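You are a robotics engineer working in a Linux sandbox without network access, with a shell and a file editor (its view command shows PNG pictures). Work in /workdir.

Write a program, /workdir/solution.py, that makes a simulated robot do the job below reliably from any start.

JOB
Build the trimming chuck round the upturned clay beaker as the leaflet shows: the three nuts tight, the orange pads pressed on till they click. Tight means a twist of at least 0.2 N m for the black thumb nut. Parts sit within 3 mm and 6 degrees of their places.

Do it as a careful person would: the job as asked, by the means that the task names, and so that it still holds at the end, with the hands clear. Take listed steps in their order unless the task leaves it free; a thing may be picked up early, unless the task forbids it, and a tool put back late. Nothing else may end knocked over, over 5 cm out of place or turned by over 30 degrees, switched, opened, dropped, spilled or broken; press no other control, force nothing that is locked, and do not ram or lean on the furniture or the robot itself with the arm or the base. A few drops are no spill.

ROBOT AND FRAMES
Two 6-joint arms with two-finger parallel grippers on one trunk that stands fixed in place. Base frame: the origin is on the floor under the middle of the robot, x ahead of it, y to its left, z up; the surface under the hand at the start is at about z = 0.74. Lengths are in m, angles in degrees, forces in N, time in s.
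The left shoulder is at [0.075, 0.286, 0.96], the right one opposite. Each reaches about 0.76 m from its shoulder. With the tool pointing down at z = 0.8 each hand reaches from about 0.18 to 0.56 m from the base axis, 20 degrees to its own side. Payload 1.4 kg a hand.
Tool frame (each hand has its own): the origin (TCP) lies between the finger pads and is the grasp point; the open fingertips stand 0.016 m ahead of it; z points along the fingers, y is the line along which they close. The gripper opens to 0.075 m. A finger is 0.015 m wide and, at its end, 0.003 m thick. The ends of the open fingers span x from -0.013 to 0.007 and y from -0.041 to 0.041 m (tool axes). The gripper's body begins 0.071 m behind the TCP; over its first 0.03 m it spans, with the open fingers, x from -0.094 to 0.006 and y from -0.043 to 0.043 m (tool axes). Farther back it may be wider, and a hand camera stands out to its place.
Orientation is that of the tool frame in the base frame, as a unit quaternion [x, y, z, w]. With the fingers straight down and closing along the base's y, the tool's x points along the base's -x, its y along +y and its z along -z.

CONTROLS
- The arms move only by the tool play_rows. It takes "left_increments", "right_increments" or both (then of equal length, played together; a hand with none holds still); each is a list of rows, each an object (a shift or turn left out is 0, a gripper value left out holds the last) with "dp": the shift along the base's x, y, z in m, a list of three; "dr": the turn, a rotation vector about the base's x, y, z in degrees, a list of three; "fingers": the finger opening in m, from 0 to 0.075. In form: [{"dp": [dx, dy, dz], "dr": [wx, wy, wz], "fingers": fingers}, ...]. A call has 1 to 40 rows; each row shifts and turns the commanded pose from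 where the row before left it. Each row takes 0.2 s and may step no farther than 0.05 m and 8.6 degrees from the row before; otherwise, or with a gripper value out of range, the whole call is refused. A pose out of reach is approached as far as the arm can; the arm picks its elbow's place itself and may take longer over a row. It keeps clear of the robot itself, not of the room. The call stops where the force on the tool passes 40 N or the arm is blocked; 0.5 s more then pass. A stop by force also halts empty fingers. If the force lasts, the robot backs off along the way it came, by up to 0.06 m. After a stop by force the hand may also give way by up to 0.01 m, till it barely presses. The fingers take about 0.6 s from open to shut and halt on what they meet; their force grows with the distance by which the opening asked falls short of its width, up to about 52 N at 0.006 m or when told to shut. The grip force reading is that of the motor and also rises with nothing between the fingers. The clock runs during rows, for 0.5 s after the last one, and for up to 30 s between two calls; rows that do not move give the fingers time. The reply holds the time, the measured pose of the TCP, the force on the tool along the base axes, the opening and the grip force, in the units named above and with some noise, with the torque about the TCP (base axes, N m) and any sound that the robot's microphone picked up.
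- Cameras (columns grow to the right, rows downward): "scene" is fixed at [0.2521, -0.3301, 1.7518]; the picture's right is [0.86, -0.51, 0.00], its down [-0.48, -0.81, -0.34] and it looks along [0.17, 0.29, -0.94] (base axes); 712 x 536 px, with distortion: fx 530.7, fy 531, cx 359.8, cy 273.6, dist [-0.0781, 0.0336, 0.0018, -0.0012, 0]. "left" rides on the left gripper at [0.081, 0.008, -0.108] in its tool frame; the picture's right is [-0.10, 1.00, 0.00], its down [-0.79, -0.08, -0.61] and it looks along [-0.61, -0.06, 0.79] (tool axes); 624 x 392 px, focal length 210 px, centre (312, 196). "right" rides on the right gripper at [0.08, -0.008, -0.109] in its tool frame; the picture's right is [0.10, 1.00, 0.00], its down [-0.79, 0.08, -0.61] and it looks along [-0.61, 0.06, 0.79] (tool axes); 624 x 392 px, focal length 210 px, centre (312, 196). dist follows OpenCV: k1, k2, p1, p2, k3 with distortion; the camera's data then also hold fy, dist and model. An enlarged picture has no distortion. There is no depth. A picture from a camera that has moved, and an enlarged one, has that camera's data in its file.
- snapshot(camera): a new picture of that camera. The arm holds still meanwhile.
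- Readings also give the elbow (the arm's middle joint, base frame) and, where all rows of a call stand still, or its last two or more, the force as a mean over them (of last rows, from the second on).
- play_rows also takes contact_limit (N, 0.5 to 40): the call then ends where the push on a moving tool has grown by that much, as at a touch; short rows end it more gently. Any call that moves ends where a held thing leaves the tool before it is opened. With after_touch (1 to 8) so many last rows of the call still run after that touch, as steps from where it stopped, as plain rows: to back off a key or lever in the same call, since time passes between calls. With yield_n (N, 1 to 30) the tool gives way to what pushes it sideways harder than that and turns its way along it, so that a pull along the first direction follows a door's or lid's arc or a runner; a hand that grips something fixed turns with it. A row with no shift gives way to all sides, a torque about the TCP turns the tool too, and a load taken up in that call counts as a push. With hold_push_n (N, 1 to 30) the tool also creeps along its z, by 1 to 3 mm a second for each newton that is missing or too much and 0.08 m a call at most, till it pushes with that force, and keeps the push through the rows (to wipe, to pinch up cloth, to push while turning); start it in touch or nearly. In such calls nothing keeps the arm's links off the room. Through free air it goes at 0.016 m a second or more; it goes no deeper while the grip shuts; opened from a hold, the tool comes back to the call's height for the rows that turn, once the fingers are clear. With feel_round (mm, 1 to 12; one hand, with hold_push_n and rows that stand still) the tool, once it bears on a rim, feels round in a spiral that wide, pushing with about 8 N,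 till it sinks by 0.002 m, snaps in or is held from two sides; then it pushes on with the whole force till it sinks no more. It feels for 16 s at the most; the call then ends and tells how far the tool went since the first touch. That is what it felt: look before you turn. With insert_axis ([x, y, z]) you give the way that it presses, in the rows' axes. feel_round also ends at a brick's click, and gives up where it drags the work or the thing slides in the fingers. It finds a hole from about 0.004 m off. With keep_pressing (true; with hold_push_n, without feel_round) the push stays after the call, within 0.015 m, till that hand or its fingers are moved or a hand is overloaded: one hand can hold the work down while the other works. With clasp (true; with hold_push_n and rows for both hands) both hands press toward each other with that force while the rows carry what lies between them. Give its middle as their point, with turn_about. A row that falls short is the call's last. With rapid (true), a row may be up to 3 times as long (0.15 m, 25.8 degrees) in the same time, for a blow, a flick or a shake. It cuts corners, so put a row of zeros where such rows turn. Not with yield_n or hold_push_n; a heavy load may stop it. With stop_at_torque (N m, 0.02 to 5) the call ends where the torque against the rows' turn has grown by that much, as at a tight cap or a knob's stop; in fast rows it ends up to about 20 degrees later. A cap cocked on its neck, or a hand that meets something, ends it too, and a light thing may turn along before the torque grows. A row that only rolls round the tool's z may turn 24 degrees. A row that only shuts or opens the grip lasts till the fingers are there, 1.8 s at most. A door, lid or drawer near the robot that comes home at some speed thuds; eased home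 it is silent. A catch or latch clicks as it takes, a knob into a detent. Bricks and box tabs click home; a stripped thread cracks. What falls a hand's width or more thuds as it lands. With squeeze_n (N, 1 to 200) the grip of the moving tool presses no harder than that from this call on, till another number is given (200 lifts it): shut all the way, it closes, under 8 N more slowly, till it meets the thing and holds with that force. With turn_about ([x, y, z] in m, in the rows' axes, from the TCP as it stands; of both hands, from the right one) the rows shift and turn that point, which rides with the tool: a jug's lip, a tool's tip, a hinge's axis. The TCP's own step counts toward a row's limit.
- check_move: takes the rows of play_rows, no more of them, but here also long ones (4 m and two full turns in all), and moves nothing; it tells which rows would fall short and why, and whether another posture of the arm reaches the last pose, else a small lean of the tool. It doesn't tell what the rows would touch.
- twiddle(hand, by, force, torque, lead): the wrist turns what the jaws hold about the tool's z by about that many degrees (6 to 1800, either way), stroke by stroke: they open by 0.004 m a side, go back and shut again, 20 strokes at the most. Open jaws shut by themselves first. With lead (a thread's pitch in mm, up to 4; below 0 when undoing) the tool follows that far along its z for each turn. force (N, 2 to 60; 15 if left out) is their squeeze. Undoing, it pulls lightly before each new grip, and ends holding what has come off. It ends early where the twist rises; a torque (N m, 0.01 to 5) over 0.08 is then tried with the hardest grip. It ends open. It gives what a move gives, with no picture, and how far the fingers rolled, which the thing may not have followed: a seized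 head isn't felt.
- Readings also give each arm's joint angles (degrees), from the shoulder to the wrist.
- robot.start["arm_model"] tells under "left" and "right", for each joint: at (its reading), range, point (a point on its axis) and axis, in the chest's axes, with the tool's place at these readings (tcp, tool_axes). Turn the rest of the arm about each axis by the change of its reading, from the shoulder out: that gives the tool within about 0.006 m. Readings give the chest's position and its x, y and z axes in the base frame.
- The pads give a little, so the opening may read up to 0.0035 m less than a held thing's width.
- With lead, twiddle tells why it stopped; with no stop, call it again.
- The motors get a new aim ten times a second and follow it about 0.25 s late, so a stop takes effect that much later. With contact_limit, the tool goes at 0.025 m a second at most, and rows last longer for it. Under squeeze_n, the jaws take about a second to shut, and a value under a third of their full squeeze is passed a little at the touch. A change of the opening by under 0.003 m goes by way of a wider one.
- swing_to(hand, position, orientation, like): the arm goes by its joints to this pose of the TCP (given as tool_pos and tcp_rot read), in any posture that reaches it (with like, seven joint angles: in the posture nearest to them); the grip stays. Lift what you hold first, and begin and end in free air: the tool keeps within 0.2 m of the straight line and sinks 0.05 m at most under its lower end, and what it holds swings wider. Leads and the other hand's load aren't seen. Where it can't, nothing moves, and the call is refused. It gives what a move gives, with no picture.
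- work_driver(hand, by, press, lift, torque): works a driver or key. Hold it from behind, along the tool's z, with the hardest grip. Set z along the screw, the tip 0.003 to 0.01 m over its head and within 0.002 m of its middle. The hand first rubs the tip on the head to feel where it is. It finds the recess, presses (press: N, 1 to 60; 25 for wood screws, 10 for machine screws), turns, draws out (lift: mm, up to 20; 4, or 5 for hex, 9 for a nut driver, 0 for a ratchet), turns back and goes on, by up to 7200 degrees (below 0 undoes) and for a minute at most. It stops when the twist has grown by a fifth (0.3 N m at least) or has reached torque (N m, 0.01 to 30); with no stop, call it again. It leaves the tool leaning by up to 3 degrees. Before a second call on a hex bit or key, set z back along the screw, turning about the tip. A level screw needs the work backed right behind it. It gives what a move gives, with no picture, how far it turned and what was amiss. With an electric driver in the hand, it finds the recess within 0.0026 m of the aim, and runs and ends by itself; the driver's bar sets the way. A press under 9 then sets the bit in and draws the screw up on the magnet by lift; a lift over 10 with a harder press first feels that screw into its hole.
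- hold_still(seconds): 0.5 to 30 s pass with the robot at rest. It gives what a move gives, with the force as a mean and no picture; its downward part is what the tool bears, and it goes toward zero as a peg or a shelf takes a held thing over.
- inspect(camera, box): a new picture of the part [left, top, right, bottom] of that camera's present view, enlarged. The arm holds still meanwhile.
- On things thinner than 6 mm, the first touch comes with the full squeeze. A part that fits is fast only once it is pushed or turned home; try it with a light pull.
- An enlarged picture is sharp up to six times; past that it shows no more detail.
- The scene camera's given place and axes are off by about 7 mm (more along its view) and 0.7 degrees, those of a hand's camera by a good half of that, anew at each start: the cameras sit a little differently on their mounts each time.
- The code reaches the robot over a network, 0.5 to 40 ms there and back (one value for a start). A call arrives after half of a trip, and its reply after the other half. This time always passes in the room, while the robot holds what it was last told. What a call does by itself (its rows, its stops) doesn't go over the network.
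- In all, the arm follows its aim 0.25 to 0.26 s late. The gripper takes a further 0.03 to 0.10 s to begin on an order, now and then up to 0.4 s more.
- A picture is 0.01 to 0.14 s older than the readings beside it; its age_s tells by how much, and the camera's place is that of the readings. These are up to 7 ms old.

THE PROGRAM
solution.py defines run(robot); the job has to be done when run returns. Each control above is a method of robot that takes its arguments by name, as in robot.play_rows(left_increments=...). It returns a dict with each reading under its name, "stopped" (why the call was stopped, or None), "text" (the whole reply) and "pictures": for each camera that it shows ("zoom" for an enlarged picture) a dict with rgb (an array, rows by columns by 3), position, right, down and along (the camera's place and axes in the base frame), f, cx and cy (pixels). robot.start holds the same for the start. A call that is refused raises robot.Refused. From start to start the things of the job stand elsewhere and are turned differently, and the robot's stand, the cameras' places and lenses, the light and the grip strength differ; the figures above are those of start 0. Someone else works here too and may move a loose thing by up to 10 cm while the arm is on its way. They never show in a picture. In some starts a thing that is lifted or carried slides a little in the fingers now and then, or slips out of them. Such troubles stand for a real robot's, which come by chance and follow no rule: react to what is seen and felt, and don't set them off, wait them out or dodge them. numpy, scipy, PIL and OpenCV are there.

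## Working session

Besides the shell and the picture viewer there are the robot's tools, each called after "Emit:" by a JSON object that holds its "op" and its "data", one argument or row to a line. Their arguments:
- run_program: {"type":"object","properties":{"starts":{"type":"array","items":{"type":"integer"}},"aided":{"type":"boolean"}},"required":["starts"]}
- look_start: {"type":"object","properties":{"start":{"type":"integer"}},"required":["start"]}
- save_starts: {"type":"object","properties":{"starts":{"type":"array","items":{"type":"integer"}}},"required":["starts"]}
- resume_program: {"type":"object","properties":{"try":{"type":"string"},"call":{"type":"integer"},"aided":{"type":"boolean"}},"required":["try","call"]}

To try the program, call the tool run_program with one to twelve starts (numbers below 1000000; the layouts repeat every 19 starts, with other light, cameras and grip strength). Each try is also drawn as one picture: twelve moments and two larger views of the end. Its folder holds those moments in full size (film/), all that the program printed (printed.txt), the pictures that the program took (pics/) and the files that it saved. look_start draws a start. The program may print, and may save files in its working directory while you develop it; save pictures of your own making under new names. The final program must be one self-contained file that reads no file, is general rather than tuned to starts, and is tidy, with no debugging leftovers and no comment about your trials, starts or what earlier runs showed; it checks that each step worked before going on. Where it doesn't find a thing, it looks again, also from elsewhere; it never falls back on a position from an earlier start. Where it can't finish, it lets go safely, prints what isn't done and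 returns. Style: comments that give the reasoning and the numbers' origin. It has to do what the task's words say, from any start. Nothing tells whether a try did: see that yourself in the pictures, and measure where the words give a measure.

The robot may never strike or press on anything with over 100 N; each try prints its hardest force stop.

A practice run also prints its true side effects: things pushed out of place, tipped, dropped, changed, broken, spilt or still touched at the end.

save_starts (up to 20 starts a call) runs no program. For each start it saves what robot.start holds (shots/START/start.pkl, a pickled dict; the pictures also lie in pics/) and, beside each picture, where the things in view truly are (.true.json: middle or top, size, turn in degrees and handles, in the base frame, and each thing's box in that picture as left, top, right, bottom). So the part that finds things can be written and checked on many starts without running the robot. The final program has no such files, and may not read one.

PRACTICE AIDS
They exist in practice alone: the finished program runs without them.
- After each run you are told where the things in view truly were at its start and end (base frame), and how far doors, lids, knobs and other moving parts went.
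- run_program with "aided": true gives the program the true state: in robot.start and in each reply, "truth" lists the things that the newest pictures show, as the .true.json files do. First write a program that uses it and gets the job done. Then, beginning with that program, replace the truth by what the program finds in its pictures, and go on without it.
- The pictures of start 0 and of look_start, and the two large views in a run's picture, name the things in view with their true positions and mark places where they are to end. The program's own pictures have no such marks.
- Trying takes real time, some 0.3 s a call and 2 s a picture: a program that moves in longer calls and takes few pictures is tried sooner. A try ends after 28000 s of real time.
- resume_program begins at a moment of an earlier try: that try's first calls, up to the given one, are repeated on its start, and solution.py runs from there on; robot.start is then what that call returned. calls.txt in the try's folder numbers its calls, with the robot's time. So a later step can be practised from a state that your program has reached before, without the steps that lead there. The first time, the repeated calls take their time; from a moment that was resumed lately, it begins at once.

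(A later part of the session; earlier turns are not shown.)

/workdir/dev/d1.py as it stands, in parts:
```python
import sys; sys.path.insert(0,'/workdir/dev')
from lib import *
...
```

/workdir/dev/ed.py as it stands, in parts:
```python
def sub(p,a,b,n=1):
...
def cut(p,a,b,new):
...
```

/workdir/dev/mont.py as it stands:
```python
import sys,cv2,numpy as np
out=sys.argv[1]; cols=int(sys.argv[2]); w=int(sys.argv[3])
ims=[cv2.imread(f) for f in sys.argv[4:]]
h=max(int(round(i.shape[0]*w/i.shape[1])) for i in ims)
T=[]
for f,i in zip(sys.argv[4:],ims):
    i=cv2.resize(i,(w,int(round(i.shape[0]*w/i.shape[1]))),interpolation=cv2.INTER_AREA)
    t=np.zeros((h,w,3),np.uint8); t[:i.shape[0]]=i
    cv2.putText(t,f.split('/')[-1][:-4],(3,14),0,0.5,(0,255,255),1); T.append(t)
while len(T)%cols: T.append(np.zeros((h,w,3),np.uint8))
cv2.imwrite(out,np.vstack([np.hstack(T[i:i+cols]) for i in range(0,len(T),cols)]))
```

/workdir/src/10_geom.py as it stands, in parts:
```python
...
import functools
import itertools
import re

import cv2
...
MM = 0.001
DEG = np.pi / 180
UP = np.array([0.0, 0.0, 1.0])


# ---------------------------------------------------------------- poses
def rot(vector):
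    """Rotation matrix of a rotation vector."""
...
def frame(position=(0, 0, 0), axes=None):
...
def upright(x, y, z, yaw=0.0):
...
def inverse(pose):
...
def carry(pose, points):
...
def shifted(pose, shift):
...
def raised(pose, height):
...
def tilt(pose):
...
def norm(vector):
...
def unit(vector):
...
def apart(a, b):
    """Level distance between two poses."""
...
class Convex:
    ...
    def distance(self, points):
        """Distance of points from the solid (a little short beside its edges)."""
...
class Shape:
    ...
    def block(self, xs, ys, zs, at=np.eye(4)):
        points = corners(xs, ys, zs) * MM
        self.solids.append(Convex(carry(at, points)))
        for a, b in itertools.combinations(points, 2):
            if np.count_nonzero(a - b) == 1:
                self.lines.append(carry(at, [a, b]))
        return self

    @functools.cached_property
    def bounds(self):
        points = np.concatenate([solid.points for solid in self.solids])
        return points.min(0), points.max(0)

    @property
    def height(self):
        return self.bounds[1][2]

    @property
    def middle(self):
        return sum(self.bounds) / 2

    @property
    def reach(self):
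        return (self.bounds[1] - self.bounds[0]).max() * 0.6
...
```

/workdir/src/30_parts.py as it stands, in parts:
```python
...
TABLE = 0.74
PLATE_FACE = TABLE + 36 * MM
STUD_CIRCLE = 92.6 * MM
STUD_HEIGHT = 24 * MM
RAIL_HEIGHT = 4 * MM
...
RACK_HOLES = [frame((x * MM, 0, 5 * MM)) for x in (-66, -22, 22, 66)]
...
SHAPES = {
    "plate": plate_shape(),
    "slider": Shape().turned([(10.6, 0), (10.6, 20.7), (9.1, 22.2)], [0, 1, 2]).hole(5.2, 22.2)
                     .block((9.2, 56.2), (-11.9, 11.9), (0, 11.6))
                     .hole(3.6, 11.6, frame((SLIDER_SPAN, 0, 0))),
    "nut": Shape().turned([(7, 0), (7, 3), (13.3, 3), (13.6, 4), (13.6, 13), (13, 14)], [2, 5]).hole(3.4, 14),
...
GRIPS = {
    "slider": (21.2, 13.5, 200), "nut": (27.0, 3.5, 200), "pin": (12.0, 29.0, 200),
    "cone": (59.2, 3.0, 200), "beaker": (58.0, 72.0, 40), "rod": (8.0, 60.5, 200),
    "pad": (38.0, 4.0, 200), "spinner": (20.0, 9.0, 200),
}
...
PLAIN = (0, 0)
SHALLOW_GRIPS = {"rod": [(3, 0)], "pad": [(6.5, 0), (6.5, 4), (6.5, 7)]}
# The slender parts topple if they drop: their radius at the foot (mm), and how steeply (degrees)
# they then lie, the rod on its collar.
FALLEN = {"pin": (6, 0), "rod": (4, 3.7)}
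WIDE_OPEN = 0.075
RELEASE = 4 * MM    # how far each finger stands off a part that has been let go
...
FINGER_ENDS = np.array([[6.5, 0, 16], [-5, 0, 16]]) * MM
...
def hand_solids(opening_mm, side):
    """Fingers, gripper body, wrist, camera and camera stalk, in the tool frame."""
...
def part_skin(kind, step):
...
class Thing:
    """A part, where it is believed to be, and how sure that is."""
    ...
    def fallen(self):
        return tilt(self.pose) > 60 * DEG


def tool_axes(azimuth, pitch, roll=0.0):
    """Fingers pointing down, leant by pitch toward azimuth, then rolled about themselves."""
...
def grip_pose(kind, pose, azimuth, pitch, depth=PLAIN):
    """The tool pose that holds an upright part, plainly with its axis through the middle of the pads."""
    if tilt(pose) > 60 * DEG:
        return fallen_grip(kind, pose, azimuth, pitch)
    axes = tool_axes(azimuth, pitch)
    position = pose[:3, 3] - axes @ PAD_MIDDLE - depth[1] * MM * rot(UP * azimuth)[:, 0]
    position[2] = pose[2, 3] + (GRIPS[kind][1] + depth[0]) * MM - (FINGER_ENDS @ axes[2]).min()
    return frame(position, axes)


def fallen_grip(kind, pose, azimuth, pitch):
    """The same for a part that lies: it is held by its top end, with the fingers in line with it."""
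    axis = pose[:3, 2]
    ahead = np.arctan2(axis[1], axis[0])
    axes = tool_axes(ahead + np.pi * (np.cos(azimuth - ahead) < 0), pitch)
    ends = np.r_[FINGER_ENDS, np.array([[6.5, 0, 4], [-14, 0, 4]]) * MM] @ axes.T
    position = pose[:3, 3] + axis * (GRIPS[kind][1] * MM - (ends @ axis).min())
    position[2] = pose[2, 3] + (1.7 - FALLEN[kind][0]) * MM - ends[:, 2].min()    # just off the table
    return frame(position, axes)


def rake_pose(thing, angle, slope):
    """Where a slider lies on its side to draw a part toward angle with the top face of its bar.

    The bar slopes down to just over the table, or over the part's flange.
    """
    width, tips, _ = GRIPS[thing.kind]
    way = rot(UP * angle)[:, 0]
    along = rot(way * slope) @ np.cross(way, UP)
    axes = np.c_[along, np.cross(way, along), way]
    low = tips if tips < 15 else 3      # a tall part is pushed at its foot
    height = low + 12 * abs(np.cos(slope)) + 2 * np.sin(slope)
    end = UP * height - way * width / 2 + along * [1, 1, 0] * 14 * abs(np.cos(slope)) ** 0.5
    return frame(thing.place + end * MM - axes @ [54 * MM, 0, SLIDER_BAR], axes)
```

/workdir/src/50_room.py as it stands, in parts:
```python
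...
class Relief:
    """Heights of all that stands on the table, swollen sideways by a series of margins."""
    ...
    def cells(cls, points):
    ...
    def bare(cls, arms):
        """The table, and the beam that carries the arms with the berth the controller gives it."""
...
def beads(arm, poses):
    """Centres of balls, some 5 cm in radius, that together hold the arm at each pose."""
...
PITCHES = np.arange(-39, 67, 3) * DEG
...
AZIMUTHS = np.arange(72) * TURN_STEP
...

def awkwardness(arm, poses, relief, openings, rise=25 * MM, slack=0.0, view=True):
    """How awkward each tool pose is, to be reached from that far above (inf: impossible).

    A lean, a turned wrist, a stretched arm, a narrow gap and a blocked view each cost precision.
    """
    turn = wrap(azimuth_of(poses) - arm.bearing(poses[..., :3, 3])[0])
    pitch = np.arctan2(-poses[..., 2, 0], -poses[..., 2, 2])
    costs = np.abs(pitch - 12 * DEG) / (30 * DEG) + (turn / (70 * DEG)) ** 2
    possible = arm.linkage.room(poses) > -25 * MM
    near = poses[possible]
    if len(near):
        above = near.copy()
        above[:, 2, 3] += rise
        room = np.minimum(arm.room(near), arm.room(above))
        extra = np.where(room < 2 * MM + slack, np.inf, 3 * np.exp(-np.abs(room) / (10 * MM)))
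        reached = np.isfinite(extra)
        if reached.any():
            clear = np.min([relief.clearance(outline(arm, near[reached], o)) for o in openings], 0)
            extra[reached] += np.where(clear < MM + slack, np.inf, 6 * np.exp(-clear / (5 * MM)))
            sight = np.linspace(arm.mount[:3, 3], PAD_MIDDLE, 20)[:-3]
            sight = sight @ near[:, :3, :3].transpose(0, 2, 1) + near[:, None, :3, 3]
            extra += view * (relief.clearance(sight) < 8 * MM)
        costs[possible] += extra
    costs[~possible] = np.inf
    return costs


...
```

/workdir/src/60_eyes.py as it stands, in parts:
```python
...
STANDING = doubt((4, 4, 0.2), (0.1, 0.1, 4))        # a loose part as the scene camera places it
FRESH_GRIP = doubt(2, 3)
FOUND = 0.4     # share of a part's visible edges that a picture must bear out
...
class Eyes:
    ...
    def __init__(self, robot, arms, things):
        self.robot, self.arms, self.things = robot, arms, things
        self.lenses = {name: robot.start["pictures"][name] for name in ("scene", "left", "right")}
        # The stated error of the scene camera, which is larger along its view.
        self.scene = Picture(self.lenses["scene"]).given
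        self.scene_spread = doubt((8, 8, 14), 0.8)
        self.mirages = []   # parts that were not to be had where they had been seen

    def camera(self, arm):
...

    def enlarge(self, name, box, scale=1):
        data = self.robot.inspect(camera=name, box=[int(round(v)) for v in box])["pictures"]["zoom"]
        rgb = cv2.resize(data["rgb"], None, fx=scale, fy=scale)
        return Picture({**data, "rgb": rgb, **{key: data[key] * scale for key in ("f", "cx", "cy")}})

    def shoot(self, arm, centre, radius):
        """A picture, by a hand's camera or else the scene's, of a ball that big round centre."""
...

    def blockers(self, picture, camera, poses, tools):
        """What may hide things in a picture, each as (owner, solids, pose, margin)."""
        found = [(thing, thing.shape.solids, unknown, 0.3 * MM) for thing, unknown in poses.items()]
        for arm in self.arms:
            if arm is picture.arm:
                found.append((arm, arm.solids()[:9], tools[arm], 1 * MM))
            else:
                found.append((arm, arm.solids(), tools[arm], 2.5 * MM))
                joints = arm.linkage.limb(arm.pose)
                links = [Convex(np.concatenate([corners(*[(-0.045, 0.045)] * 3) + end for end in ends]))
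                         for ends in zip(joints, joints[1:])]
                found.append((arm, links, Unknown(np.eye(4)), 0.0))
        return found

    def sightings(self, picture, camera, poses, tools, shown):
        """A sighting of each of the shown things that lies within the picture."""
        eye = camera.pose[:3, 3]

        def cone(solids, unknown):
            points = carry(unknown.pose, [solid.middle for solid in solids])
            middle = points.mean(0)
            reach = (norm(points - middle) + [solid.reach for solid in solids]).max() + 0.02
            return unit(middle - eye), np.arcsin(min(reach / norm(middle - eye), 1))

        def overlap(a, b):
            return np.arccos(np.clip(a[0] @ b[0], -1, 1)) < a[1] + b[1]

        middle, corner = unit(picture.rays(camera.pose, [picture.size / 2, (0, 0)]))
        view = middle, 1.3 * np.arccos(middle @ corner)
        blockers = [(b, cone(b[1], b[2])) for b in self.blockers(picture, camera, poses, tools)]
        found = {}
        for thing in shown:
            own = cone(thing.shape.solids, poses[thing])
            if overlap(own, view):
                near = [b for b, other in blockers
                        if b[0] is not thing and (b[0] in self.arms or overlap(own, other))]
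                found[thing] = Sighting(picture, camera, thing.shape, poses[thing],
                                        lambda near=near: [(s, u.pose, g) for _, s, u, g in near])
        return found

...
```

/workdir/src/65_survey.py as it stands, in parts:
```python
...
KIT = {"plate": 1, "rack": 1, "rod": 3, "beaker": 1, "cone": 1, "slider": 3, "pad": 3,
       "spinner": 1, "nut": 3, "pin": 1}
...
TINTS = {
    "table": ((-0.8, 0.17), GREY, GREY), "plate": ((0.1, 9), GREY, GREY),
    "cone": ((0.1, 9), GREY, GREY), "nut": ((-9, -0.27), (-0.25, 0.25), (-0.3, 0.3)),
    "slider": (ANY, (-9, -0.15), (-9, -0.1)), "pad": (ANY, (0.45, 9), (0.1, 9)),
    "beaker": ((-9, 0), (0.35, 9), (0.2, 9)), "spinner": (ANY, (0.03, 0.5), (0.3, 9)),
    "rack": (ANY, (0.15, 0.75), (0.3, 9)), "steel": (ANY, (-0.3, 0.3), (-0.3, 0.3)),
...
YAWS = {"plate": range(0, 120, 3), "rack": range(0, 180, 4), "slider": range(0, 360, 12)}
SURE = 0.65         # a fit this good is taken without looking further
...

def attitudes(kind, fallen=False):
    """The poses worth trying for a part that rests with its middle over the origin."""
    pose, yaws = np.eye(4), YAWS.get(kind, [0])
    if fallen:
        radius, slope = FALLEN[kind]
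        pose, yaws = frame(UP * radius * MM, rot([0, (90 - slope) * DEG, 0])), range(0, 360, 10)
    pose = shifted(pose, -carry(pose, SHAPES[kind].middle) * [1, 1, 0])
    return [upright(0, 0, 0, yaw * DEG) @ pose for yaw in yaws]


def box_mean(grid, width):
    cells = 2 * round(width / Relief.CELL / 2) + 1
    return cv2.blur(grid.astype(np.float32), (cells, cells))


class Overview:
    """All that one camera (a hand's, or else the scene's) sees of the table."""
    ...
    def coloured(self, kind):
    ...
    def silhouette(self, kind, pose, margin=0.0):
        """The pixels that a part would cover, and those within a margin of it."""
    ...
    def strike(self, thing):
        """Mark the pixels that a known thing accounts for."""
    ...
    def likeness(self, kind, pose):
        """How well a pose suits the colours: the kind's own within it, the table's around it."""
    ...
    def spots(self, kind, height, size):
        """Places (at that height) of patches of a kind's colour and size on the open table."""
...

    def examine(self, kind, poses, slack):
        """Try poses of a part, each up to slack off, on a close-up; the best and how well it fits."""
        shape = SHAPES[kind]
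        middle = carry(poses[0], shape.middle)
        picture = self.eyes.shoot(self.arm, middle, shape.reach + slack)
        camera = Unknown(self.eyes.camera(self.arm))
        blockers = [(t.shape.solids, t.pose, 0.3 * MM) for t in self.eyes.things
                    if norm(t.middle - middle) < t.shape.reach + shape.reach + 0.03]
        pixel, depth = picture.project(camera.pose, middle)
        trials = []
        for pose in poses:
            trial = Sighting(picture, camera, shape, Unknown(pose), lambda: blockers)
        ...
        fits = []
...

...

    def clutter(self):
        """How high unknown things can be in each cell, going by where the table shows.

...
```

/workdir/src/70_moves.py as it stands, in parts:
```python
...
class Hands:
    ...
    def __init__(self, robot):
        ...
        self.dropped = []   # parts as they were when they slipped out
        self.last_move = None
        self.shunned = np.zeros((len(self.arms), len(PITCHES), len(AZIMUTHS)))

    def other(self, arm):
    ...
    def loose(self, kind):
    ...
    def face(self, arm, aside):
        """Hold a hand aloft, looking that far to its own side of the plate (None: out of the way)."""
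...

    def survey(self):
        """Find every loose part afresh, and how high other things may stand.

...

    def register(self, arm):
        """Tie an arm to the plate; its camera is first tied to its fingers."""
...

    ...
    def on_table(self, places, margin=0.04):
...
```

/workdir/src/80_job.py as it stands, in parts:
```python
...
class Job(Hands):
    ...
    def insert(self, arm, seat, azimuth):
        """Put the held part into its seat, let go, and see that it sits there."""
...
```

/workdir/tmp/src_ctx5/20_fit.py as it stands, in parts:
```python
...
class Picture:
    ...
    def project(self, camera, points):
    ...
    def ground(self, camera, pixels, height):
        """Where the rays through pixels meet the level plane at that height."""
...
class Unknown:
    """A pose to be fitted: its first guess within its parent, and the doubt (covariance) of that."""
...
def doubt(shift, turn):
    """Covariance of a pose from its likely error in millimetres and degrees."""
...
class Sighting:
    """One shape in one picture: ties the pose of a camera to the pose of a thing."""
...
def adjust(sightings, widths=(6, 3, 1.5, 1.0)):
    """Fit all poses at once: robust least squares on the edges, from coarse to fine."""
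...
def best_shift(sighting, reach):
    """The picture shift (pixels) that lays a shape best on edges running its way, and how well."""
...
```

View /workdir/tmp/a.jpg

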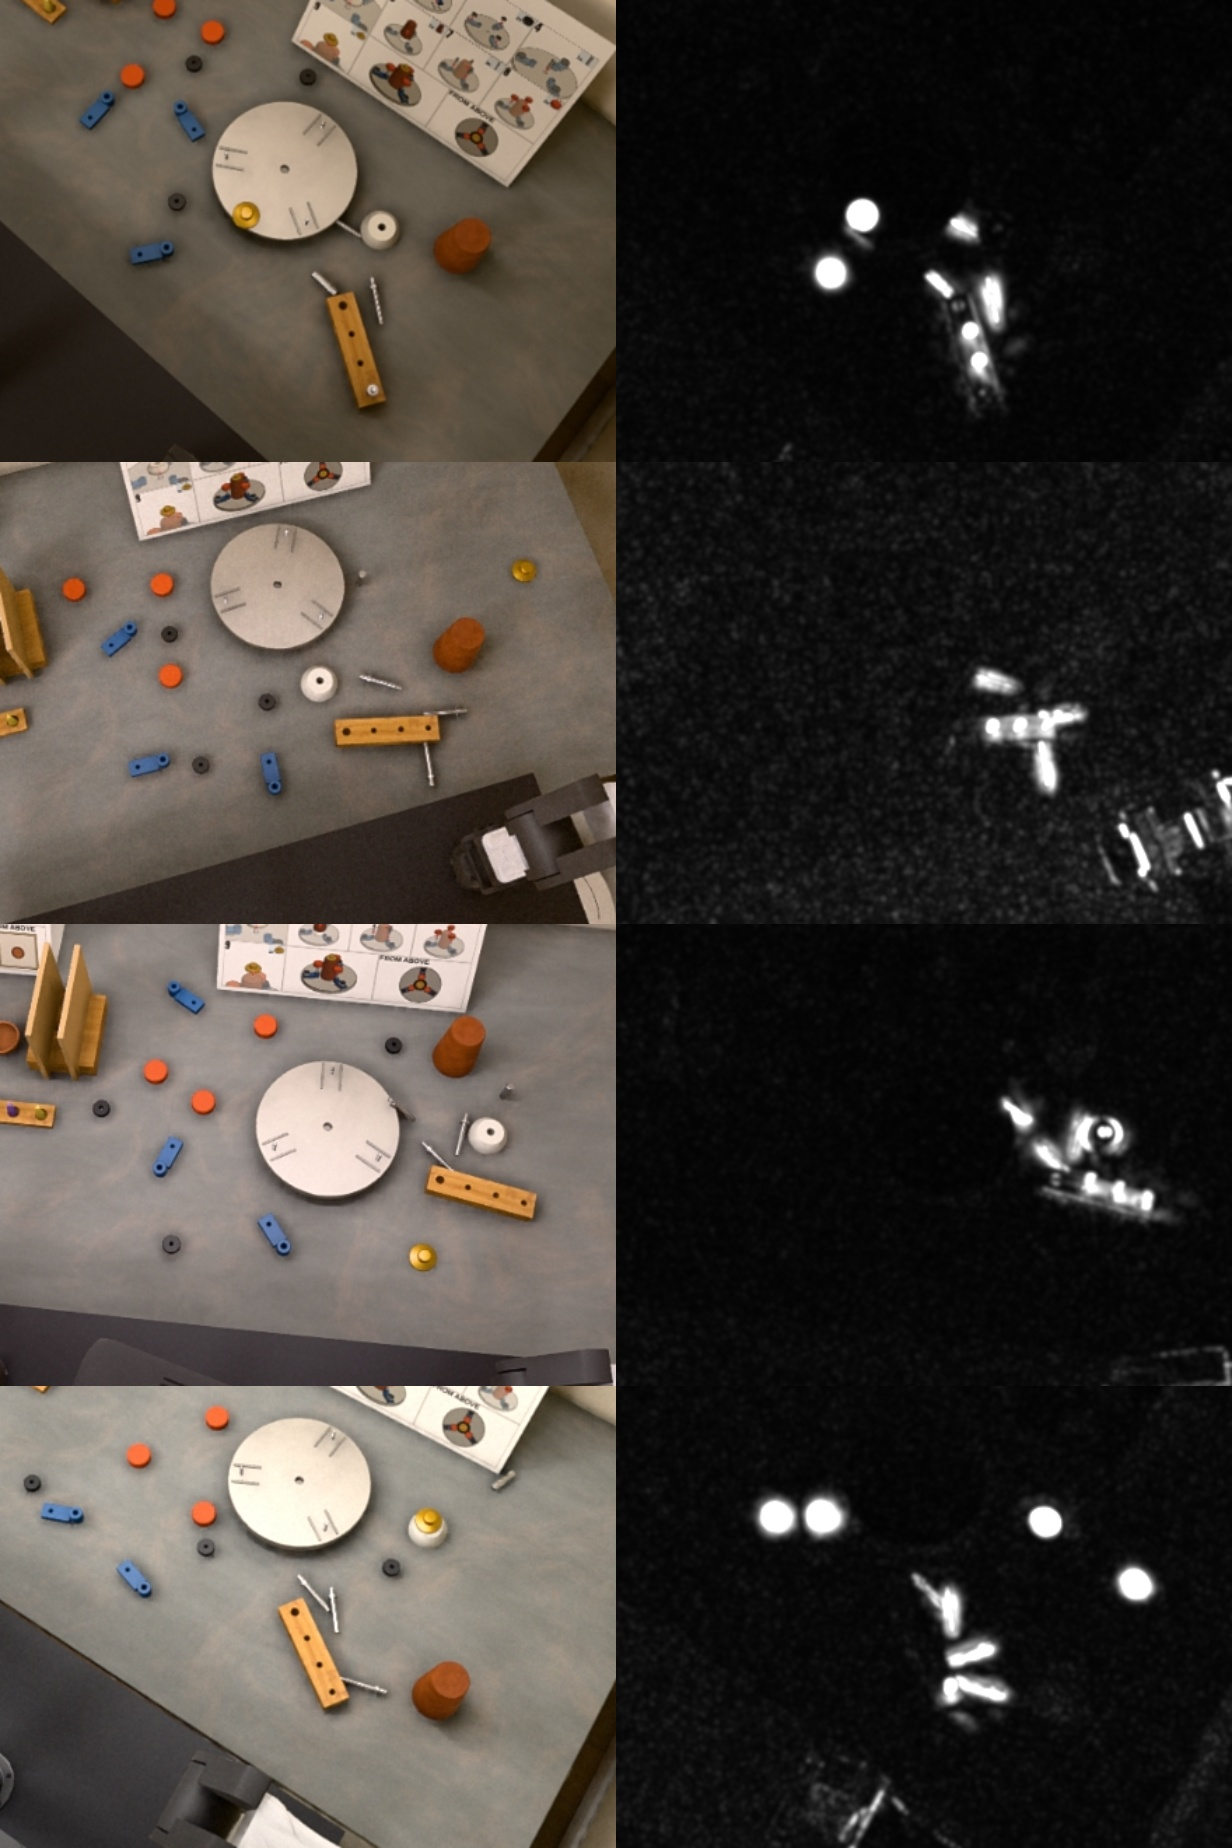

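```bash
cd /workdir; sed -n '54,63p;81,84p' runs/033_start30/log.txt | cut -c1-200; cd runs/033_start30; f=$(sed -n '55,62p;82,83p' log.txt | grep -o '^\[[0-9]*\]' | tr -d '[]' | xargs printf 'L%04d.jpg '); echo $f; python ../../dev/mont.py /workdir/tmp/a.jpg 3 500 $f
```

```text
plan pin 8.87 right 27 -54 None lying (0, 0) [ 0.38 -0.34  0.75] [0.35 0.07 0.75]
[370] look {'pin': 0.92} rd[-0.03 -0.25 -2.06  0.18  0.22  0.01] pind[-0.3   1.5   0.03 -0.01 -0.01 -0.46]
[372] look {'pin': 0.99} rd[ 0.39 -0.18 -0.52 -0.05 -0.04  0.  ] pind[-0.76  0.57  0.02 -0.   -0.   -0.01]
[374] look {'pin': 0.99} rd[ 0.13  0.09 -0.17 -0.02 -0.01 -0.  ] pind[-0.21 -0.26  0.01  0.    0.   -0.02]
[378] look {'pin': 0.74} rd[0. 0. 0. 0. 0. 0.] pind[ 0.07  2.26 24.1  -0.2   0.03 -0.13]
[380] look {'pin': 0.96} rd[0. 0. 0. 0. 0. 0.] pind[-32.34 409.44   6.21  -0.04  -0.12  75.36]
[389] look {'pin': 0.91} rd[-0.21 -0.47 -1.76 -0.06 -0.14 -0.  ] pind[-1.22  0.31  0.01 -0.    0.01  0.09]
plan pin 3.72 left -24 21 -44 lying (0, 0) [0.35 0.07 0.75] [ 0.53 -0.16  0.76]
[392] look {'pin': 0.0} ld[0. 0. 0. 0. 0. 0.] pind[0. 0. 0. 0. 0. 0.]
!! the pin is not where it should be
plan pin 3.4 left -24 -9 -44 lying (0, 0) [0.33 0.13 0.75] [ 0.53 -0.16  0.76]
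[622] look {'pin': 0.41} ld[ 1.09  0.82  0.2  -0.15 -0.12  0.15] pind[-2.46 -3.24 -0.   -0.   -0.   -2.03]
[624] look {'pin': 0.26} ld[0. 0. 0. 0. 0. 0.] pind[0. 0. 0. 0. 0. 0.]
!! the pin is not where it should be
L0370.jpg L0372.jpg L0374.jpg L0378.jpg L0380.jpg L0389.jpg L0392.jpg L0622.jpg L0624.jpg
```

View /workdir/tmp/a.jpg

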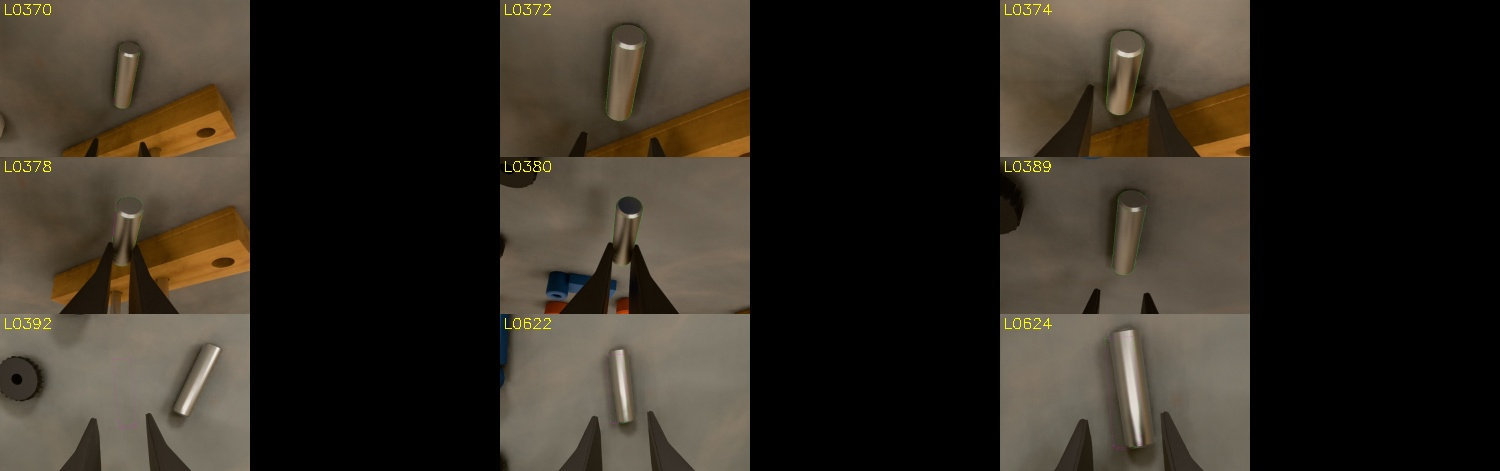

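```bash
cd /workdir; rm -rf tmp/src_v1; cp -r src tmp/src_v1; cat dev/ed.py; cat > tmp/e1.py <<'EOF'
import sys; sys.path.insert(0,'/workdir/dev')
from ed import *
G,P,R,E,S,M,J=[f'/workdir/src/{n}.py' for n in '10_geom 30_parts 50_room 60_eyes 65_survey 70_moves 80_job'.split()]
sub(G,'''    @functools.cached_property
    def bounds(self):
        points = np.concatenate([solid.points for solid in self.solids])
        return points.min(0), points.max(0)
''','''    @functools.cached_property
    def points(self):
        return np.concatenate([solid.points for solid in self.solids])

    @functools.cached_property
    def bounds(self):
        return self.points.min(0), self.points.max(0)
''')
sub(P,'''PLATE_FACE = TABLE + 36 * MM
''','''PLATE_FACE = TABLE + 36 * MM
PLATE_RADIUS = 112 * MM
''')
sub(P,'''# The slender parts topple if they drop: their radius at the foot (mm), and how steeply (degrees)
# they then lie, the rod on its collar.
FALLEN = {"pin": (6, 0), "rod": (4, 3.7)}
''','''# A part that drops may come to rest rolled over by one of these angles (degrees). The first is
# how it lies on the open table, the rod on its collar; the rod may also lean on something.
TOPPLED = {"slider": (90, -90), "nut": (90,), "pin": (90,), "beaker": (95,), "pad": (90,),
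           "rod": (86.3, 40, 62, 115)}
# To get it out of a corner, a slender part that lies may be held nearer to its foot.
LOW_GRIPS = {"pin": [(-12, 0), (-24, 0)], "rod": [(-30, 0), (-42, 0), (-56, 0)]}
# Let go of at this slant (degrees), half of what would tip it over, a stout part drops on its foot.
SLANTS = {"slider": 28, "nut": 28, "pad": 30, "beaker": 15}
''')
sub(P,'''        return tilt(self.pose) > 60 * DEG

''','''        return tilt(self.pose) > 20 * DEG

    def overlap(self, tool):
        """How far the fingertips at that tool pose are below its top."""
        return carry(self.pose, self.shape.points)[:, 2].max() - carry(tool, FINGER_ENDS)[:, 2].min()


def resting(kind, axes):
    """The pose of a part that is turned that way and rests on a level, its middle over the origin."""
    shape = SHAPES[kind]
    return frame([*-(axes @ shape.middle)[:2], -(shape.points @ axes[2]).min()], axes)

''')
cut(P,'''    if tilt(pose) > 60 * DEG:
        return fallen_grip''','''    axes = tool_axes(azimuth, pitch)
    position = pose''','')
cut(P,'def fallen_grip(','def rake_pose(','''def fallen_grip(kind, pose, azimuth, pitch, depth):
    """The same for a part that lies or leans, with the fingers in line with it.

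    They come as near to its foot as they would if it stood, and 7 mm past its axis where the
    table allows.
    """
    axis = pose[:3, 2]
    ahead = np.arctan2(axis[1], axis[0])
    axes = tool_axes(ahead + np.pi * (np.cos(azimuth - ahead) < 0), pitch)
    across = unit(UP - axis[2] * axis)
    ends = np.r_[FINGER_ENDS, np.array([[6.5, 0, 4], [-14, 0, 4]]) * MM] @ axes.T
    position = (pose[:3, 3] + axis * ((GRIPS[kind][1] + depth[0]) * MM - (ends @ axis).min())
                - across * (7 * MM + (ends @ across).min()))
    floor = carry(pose, SHAPES[kind].points)[:, 2].min()
    position[2] = max(position[2], floor + 1.7 * MM - ends[:, 2].min())
    return frame(position, axes)


''')
sub(R,'''def awkwardness(arm''','''def fallen_grips(kind, pose):
    """Each (pitch, azimuth, depth) at which only the pads meet a lying part; the tool in its frame."""
    ahead = np.arctan2(pose[1, 2], pose[0, 2])
    hand, grips = hand_solids(round(GRIPS[kind][0] + 1.5), "left"), {}
    for pitch, azimuth, depth in itertools.product(PITCHES[::2], (ahead, ahead + np.pi),
                                                   [PLAIN, *LOW_GRIPS.get(kind, ())]):
        part = inverse(fallen_grip(kind, pose, azimuth, pitch, depth)) @ pose
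        if all(solid.distance(carry(part, part_skin(kind, 1.5 * MM))).min() > 0 for solid in hand):
            grips[pitch, azimuth, depth] = inverse(part)
    return list(grips), np.reshape(list(grips.values()), (-1, 4, 4))


def awkwardness(arm''')

# ---- eyes
sub(E,'''FRESH_GRIP = ''','''TUMBLED = doubt(4, 8)                               # one that rests askew on other things
FRESH_GRIP = ''')
sub(E,'''        self.mirages = []   # parts that were not to be had where they had been seen
''','''        self.laid_out = []  # the scene camera's views of the table before anything was touched
        self.mirages = []   # parts that were not to be had where they had been seen

    def trust(self, thing):
        """How much a sighting counts, given how often one like it has come to nothing."""
        return 0.75 ** sum(other.kind == thing.kind and norm(other.middle - thing.middle) < 12 * MM
                           and other.pose[:3, 2] @ thing.pose[:3, 2] > 0.96 for other in self.mirages)
''')
sub(E,"def blockers(self, picture, camera, poses, tools):","def blockers(self, picture, poses, tools):")
sub(E,"self.blockers(picture, camera, poses, tools)","self.blockers(picture, poses, tools)")

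# ---- survey
cut(S,'def attitudes(','def box_mean(','''def attitudes(kind, roll=0):
    """The poses worth trying for a part that rests over the origin, rolled over by so many degrees."""
    pose = resting(kind, rot([roll * DEG, 0, 0]))
    yaws = range(0, 360, 10) if roll else YAWS.get(kind, [0])
    return [upright(0, 0, 0, yaw * DEG) @ pose for yaw in yaws]


''')
cut(S,'    def examine(','    def clutter(','''    def fits(self, picture, kind, poses, slack):
        """Try poses of a part, each up to slack off, on a close-up; the best three and how they fit."""
        shape, camera = SHAPES[kind], Unknown(self.eyes.camera(self.arm))
        middle = carry(poses[0], shape.middle)
        blockers = [(t.shape.solids, t.pose, 0.3 * MM) for t in self.eyes.things
                    if norm(t.middle - middle) < t.shape.reach + shape.reach + 0.03]
        pixel, depth = picture.project(camera.pose, middle)
        trials = []
        for pose in poses:
            trial = Sighting(picture, camera, shape, Unknown(pose), lambda: blockers)
            shift, score = best_shift(trial, int(slack * picture.f / depth))
            pose = shifted(pose, picture.ground(camera.pose, pixel + shift, middle[2]) - middle)
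            trial.thing = Unknown(pose, STANDING)
            trials.append((score, trial))
        for _, trial in sorted(trials, key=first, reverse=True)[:3]:
            if trial.count >= 8:
                adjust([trial], (4, 2, 1))
                yield trial.share * min(best_shift(trial, 1)[1] / 0.5, 1), trial.thing.pose

    def examine(self, kind, poses, slack):
        """Which of some poses suits both the edges in a close-up and the colours best, and how well."""
        shape = SHAPES[kind]
        picture = self.eyes.shoot(self.arm, carry(poses[0], shape.middle), shape.reach + slack)
        return max(((edges * self.likeness(kind, pose), pose)
                    for edges, pose in self.fits(picture, kind, poses, slack)), key=first, default=(0, None))

    def trials(self, kind, hints):
        """Close-up fits of a kind at each place where one may stand, the likeliest first."""
        shape, poses = SHAPES[kind], attitudes(kind)
        size = np.ptp(shape.bounds, axis=0)[:2]
        slack = 12 * MM + 0.1 * size.max()
        yield from (self.examine(kind, [pose], slack) for pose in hints)
        if kind == "rod":
            for rack in [thing for thing in self.eyes.things if thing.kind == "rack"]:
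                yield from (self.examine(kind, [rack.pose @ hole], 4 * MM) for hole in RACK_HOLES)
            return
        level = PLATE_FACE if kind == "plate" else TABLE
        poses = [raised(pose, level + shape.bounds[0][2]) for pose in poses]
        for spot in self.spots(kind, carry(poses[0], shape.middle)[2], size):
            quality, pose = self.examine(kind, [shifted(p, spot * [1, 1, 0]) for p in poses], slack)
            if quality > FOUND and norm(carry(pose, shape.middle) - spot) > slack / 2:
                quality, pose = self.examine(kind, [pose], slack)   # it may lie farther off still
            yield quality, pose

    def find(self, kind, least, hints):
        """Add to the known things what is missing of a kind and fits at least that well.

        Fits that fall short of that are added to the hints, for other views to try.
        """
        def same(a, b):
            return norm((a.middle - b.middle)[:2]) < 12 * MM

        known = [thing for thing in self.eyes.things if thing.kind == kind]
        missing, fits = KIT[kind] - len(known), []
        for count, (quality, pose) in enumerate(self.trials(kind, list(hints)) if missing else ()):
            thing = Thing(kind, pose, STANDING)
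            if quality > FOUND and not any(same(thing, other) for other in known):
                # A plain bit of steel fits many things.
                quality *= self.eyes.trust(thing) * (0.82 if kind == "pin" else 1)
                fits = [fit for fit in fits if not same(thing, fit[1]) or fit[0] > quality]
                if not any(same(thing, fit[1]) for fit in fits):
                    fits.append((quality, thing))
            tried = count + 1 >= len(hints) + len(RACK_HOLES) * (kind == "rod")
            if tried and sum(quality > SURE for quality, _ in fits) >= missing:
                break
        fits.sort(key=first, reverse=True)
        self.log = [(round(q, 2), t.middle[:2].round(3), t.fallen, q > least) for q, t in fits]  # DEV
        for quality, thing in fits[:missing]:
            if quality > least:
                self.eyes.things.append(thing)
                self.strike(thing)
            elif all(apart(thing.pose, pose) > 8 * MM for pose in hints):
                hints.append(thing.pose)

    def novelties(self, kind):
        """Pixels amid patches of a kind's colour that were not there at first and are no known part."""
        picture, camera = self.picture, self.eyes.camera(self.arm)
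        change = np.min([cv2.GaussianBlur(norm(picture.tone - tone), (0, 0), 2)
                         for tone in self.eyes.laid_out], 0)
        new = (change > 2 * np.median(change) + 4) & self.coloured(kind if kind in TINTS else "steel")
        if kind not in TINTS:   # the table where a part used to stand is new and grey, too
            new &= ndimage.maximum_filter(norm(picture.grain), 9) > 0.5
        for thing in self.eyes.things:
            if thing.kind in GRIPS:
                new &= ~self.silhouette(thing.kind, thing.pose, 3 * MM)
        size = SHAPES[kind].reach / MM
        new = cv2.GaussianBlur(new.astype(np.float32), (0, 0), size / 3)
        rows, columns = np.nonzero((new > 0.06) & (new == ndimage.maximum_filter(new, int(size))))
        pixels = np.c_[columns, rows][np.argsort(-new[rows, columns])]
        places = picture.ground(camera, pixels, TABLE)
        self.new = new  # DEV
        return pixels[self.reachable.ravel()[Relief.cells(places)] & self.eyes.in_view(places, 0.0)][:8]

    def leads(self, kind):
        """For each novelty: how well a part fits it at best, a close-up, and its likeliest poses there."""
        shape, camera, slack = SHAPES[kind], self.eyes.camera(self.arm), 8 * MM + SHAPES[kind].reach / 2
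        for pixel in self.novelties(kind):
            def on_ray(height):
                return self.picture.ground(camera, pixel, height)

            levels = [TABLE]
            for thing in self.eyes.things:      # it may have landed on top of something
                top = thing.place[2] + (0 if thing.kind == "plate" else thing.shape.height)
                point = carry(inverse(thing.pose), on_ray(top))
                if not thing.fallen and min(solid.distance(point) for solid in thing.shape.solids) < 8 * MM:
                    levels.append(top)
            picture, fits = self.eyes.shoot(self.arm, on_ray(TABLE), shape.reach + slack), []
            for level, roll in itertools.product(levels, (0, *TOPPLED.get(kind, ()))):
                poses = attitudes(kind, roll)
                place = on_ray(level + carry(poses[0], shape.middle)[2])
                poses = [shifted(pose, [*place[:2], level]) for pose in poses]
                fits += sorted(self.fits(picture, kind, poses, slack), key=first, reverse=True)[:2]
            fits.sort(key=first, reverse=True)
            print("   lead", kind, on_ray(TABLE), [(round(float(q), 2), round(tilt(p) / DEG), round((p[2, 3] - TABLE) / MM)) for q, p in fits[:6]])  # DEV
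            if fits:
                yield fits[0][0], picture, [pose for _, pose in fits[:12]]

''')
sub(G,'''import itertools
''','''import itertools
import operator
''')
sub(G,'''UP = np.array([0.0, 0.0, 1.0])
''','''UP = np.array([0.0, 0.0, 1.0])
first = operator.itemgetter(0)
''')
sub(E,'''    def enlarge(self, name''','''    def in_view(self, places, margin):
        """Whether no arm comes between the scene camera and each place, give or take a margin."""
        eye = self.scene[:3, 3]
        limbs = np.concatenate([beads(arm, [arm.pose])[0] for arm in self.arms]) - eye
        return norm(np.cross(limbs, unit(places - eye)[..., None, :])).min(-1) > 0.07 + margin

    def enlarge(self, name''')

# ---- moves
sub(M,'''        self.last_move = None
        self.shunned = np.zeros((len(self.arms), len(PITCHES), len(AZIMUTHS)))
''','''        self.last_move = None
        self.failed = []    # the moves that went wrong in the present step
''')
cut(M,'    def survey(self):','    def register(','''    def missing(self):
        """The kinds of which not all are accounted for."""
        return [kind for kind in KIT if sum(thing.kind == kind for thing in self.things) < KIT[kind]]

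    def survey(self):
        """Find every loose part afresh, and how high other things may stand.

        The scene camera looks with the arms aside and with them ahead, as each hides some of
        the table. The hands' cameras add views from the side. Doubtful fits are taken last.
        """
        hints = {kind: [thing.pose for thing in self.loose(kind) if not thing.fallen] for kind in KIT}
        for thing, ghost in itertools.product(self.dropped, self.ghosts):
            if ghost.kind == thing.kind and apart(ghost.pose, thing.pose) < 0.03:
                hints[thing.kind].append(ghost.pose)    # it may have dropped into its seat
        hulls, disturbed = [], self.bench is not None

        def overview(arm, aside):
            for mover in [arm] if arm else self.arms:
                self.face(mover, aside)
            view = Overview(self.eyes, arm)
            if disturbed:   # what has been moved, or has rolled, is still near the rest
                view.reachable &= self.on_table(view.places, 0.2)
            elif arm is None:
                self.eyes.laid_out.append(view.picture.tone)
            return view

        def map_clutter(view):
            hulls.append(view.clutter())
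            self.ground = np.maximum(np.min(hulls, 0), Relief.bare(self.arms))

        def take_in(view, least):
            for kind in KIT:
                view.find(kind, least, hints[kind])
            map_clutter(view)

        view = overview(None, None)
        self.things[:] = [thing for thing in self.things if thing.fitted]
        take_in(Overview(self.eyes), SURE)
''')
EOF
grep -n "first" src/*.py | grep -v "#\|\"\"\"" | cut -c1-140
```

```text
def sub(p,a,b,n=1):
    p='/workdir/'+p; s=open(p).read(); assert s.count(a)>=1,(p,a); open(p,'w').write(s.replace(a,b) if n==0 else s.replace(a,b,n))
def cut(p,a,b,new):
    p='/workdir/'+p; s=open(p).read(); i=s.index(a); j=s.index(b,i) if b else len(s); open(p,'w').write(s[:i]+new+s[j:])
src/40_arm.py:191:        for first in range(0, len(rows), 40):
src/40_arm.py:192:            reply = self.robot.play_rows(**{self.side + "_increments": rows[first:first + 40]},
src/50_room.py:105:    (first, lean), (last, final_lean) = polar(start), polar(end)
src/50_room.py:106:    change, turn = last - first, rotvec(final_lean @ lean.T)
src/50_room.py:107:    length = norm(change[:3] * [max(first[1], last[1]), 1, 1])
src/50_room.py:111:        bearing, radius, height, azimuth = first + share * change
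src/50_room.py:227:def chained(first, second):
src/50_room.py:229:    table = np.stack([cost + np.roll(second, turn) for turn, cost in enumerate(first)])
src/70_moves.py:42:        Tells whether the first thing was found and none of the others is plainly missing.
src/70_moves.py:298:                first, rest = Carry(kind, here, spot), Carry(kind, spot, there).costs
src/70_moves.py:300:                total, share = (table[turn] for table in chained(first.costs, rest))
src/70_moves.py:302:                moves.append(Move(total + regrip, thing, *first.choice(share, self.arms), depth, pose))
src/70_moves.py:309:        getting level. Where it points the wrong way for that, it is first laid down anew.
```

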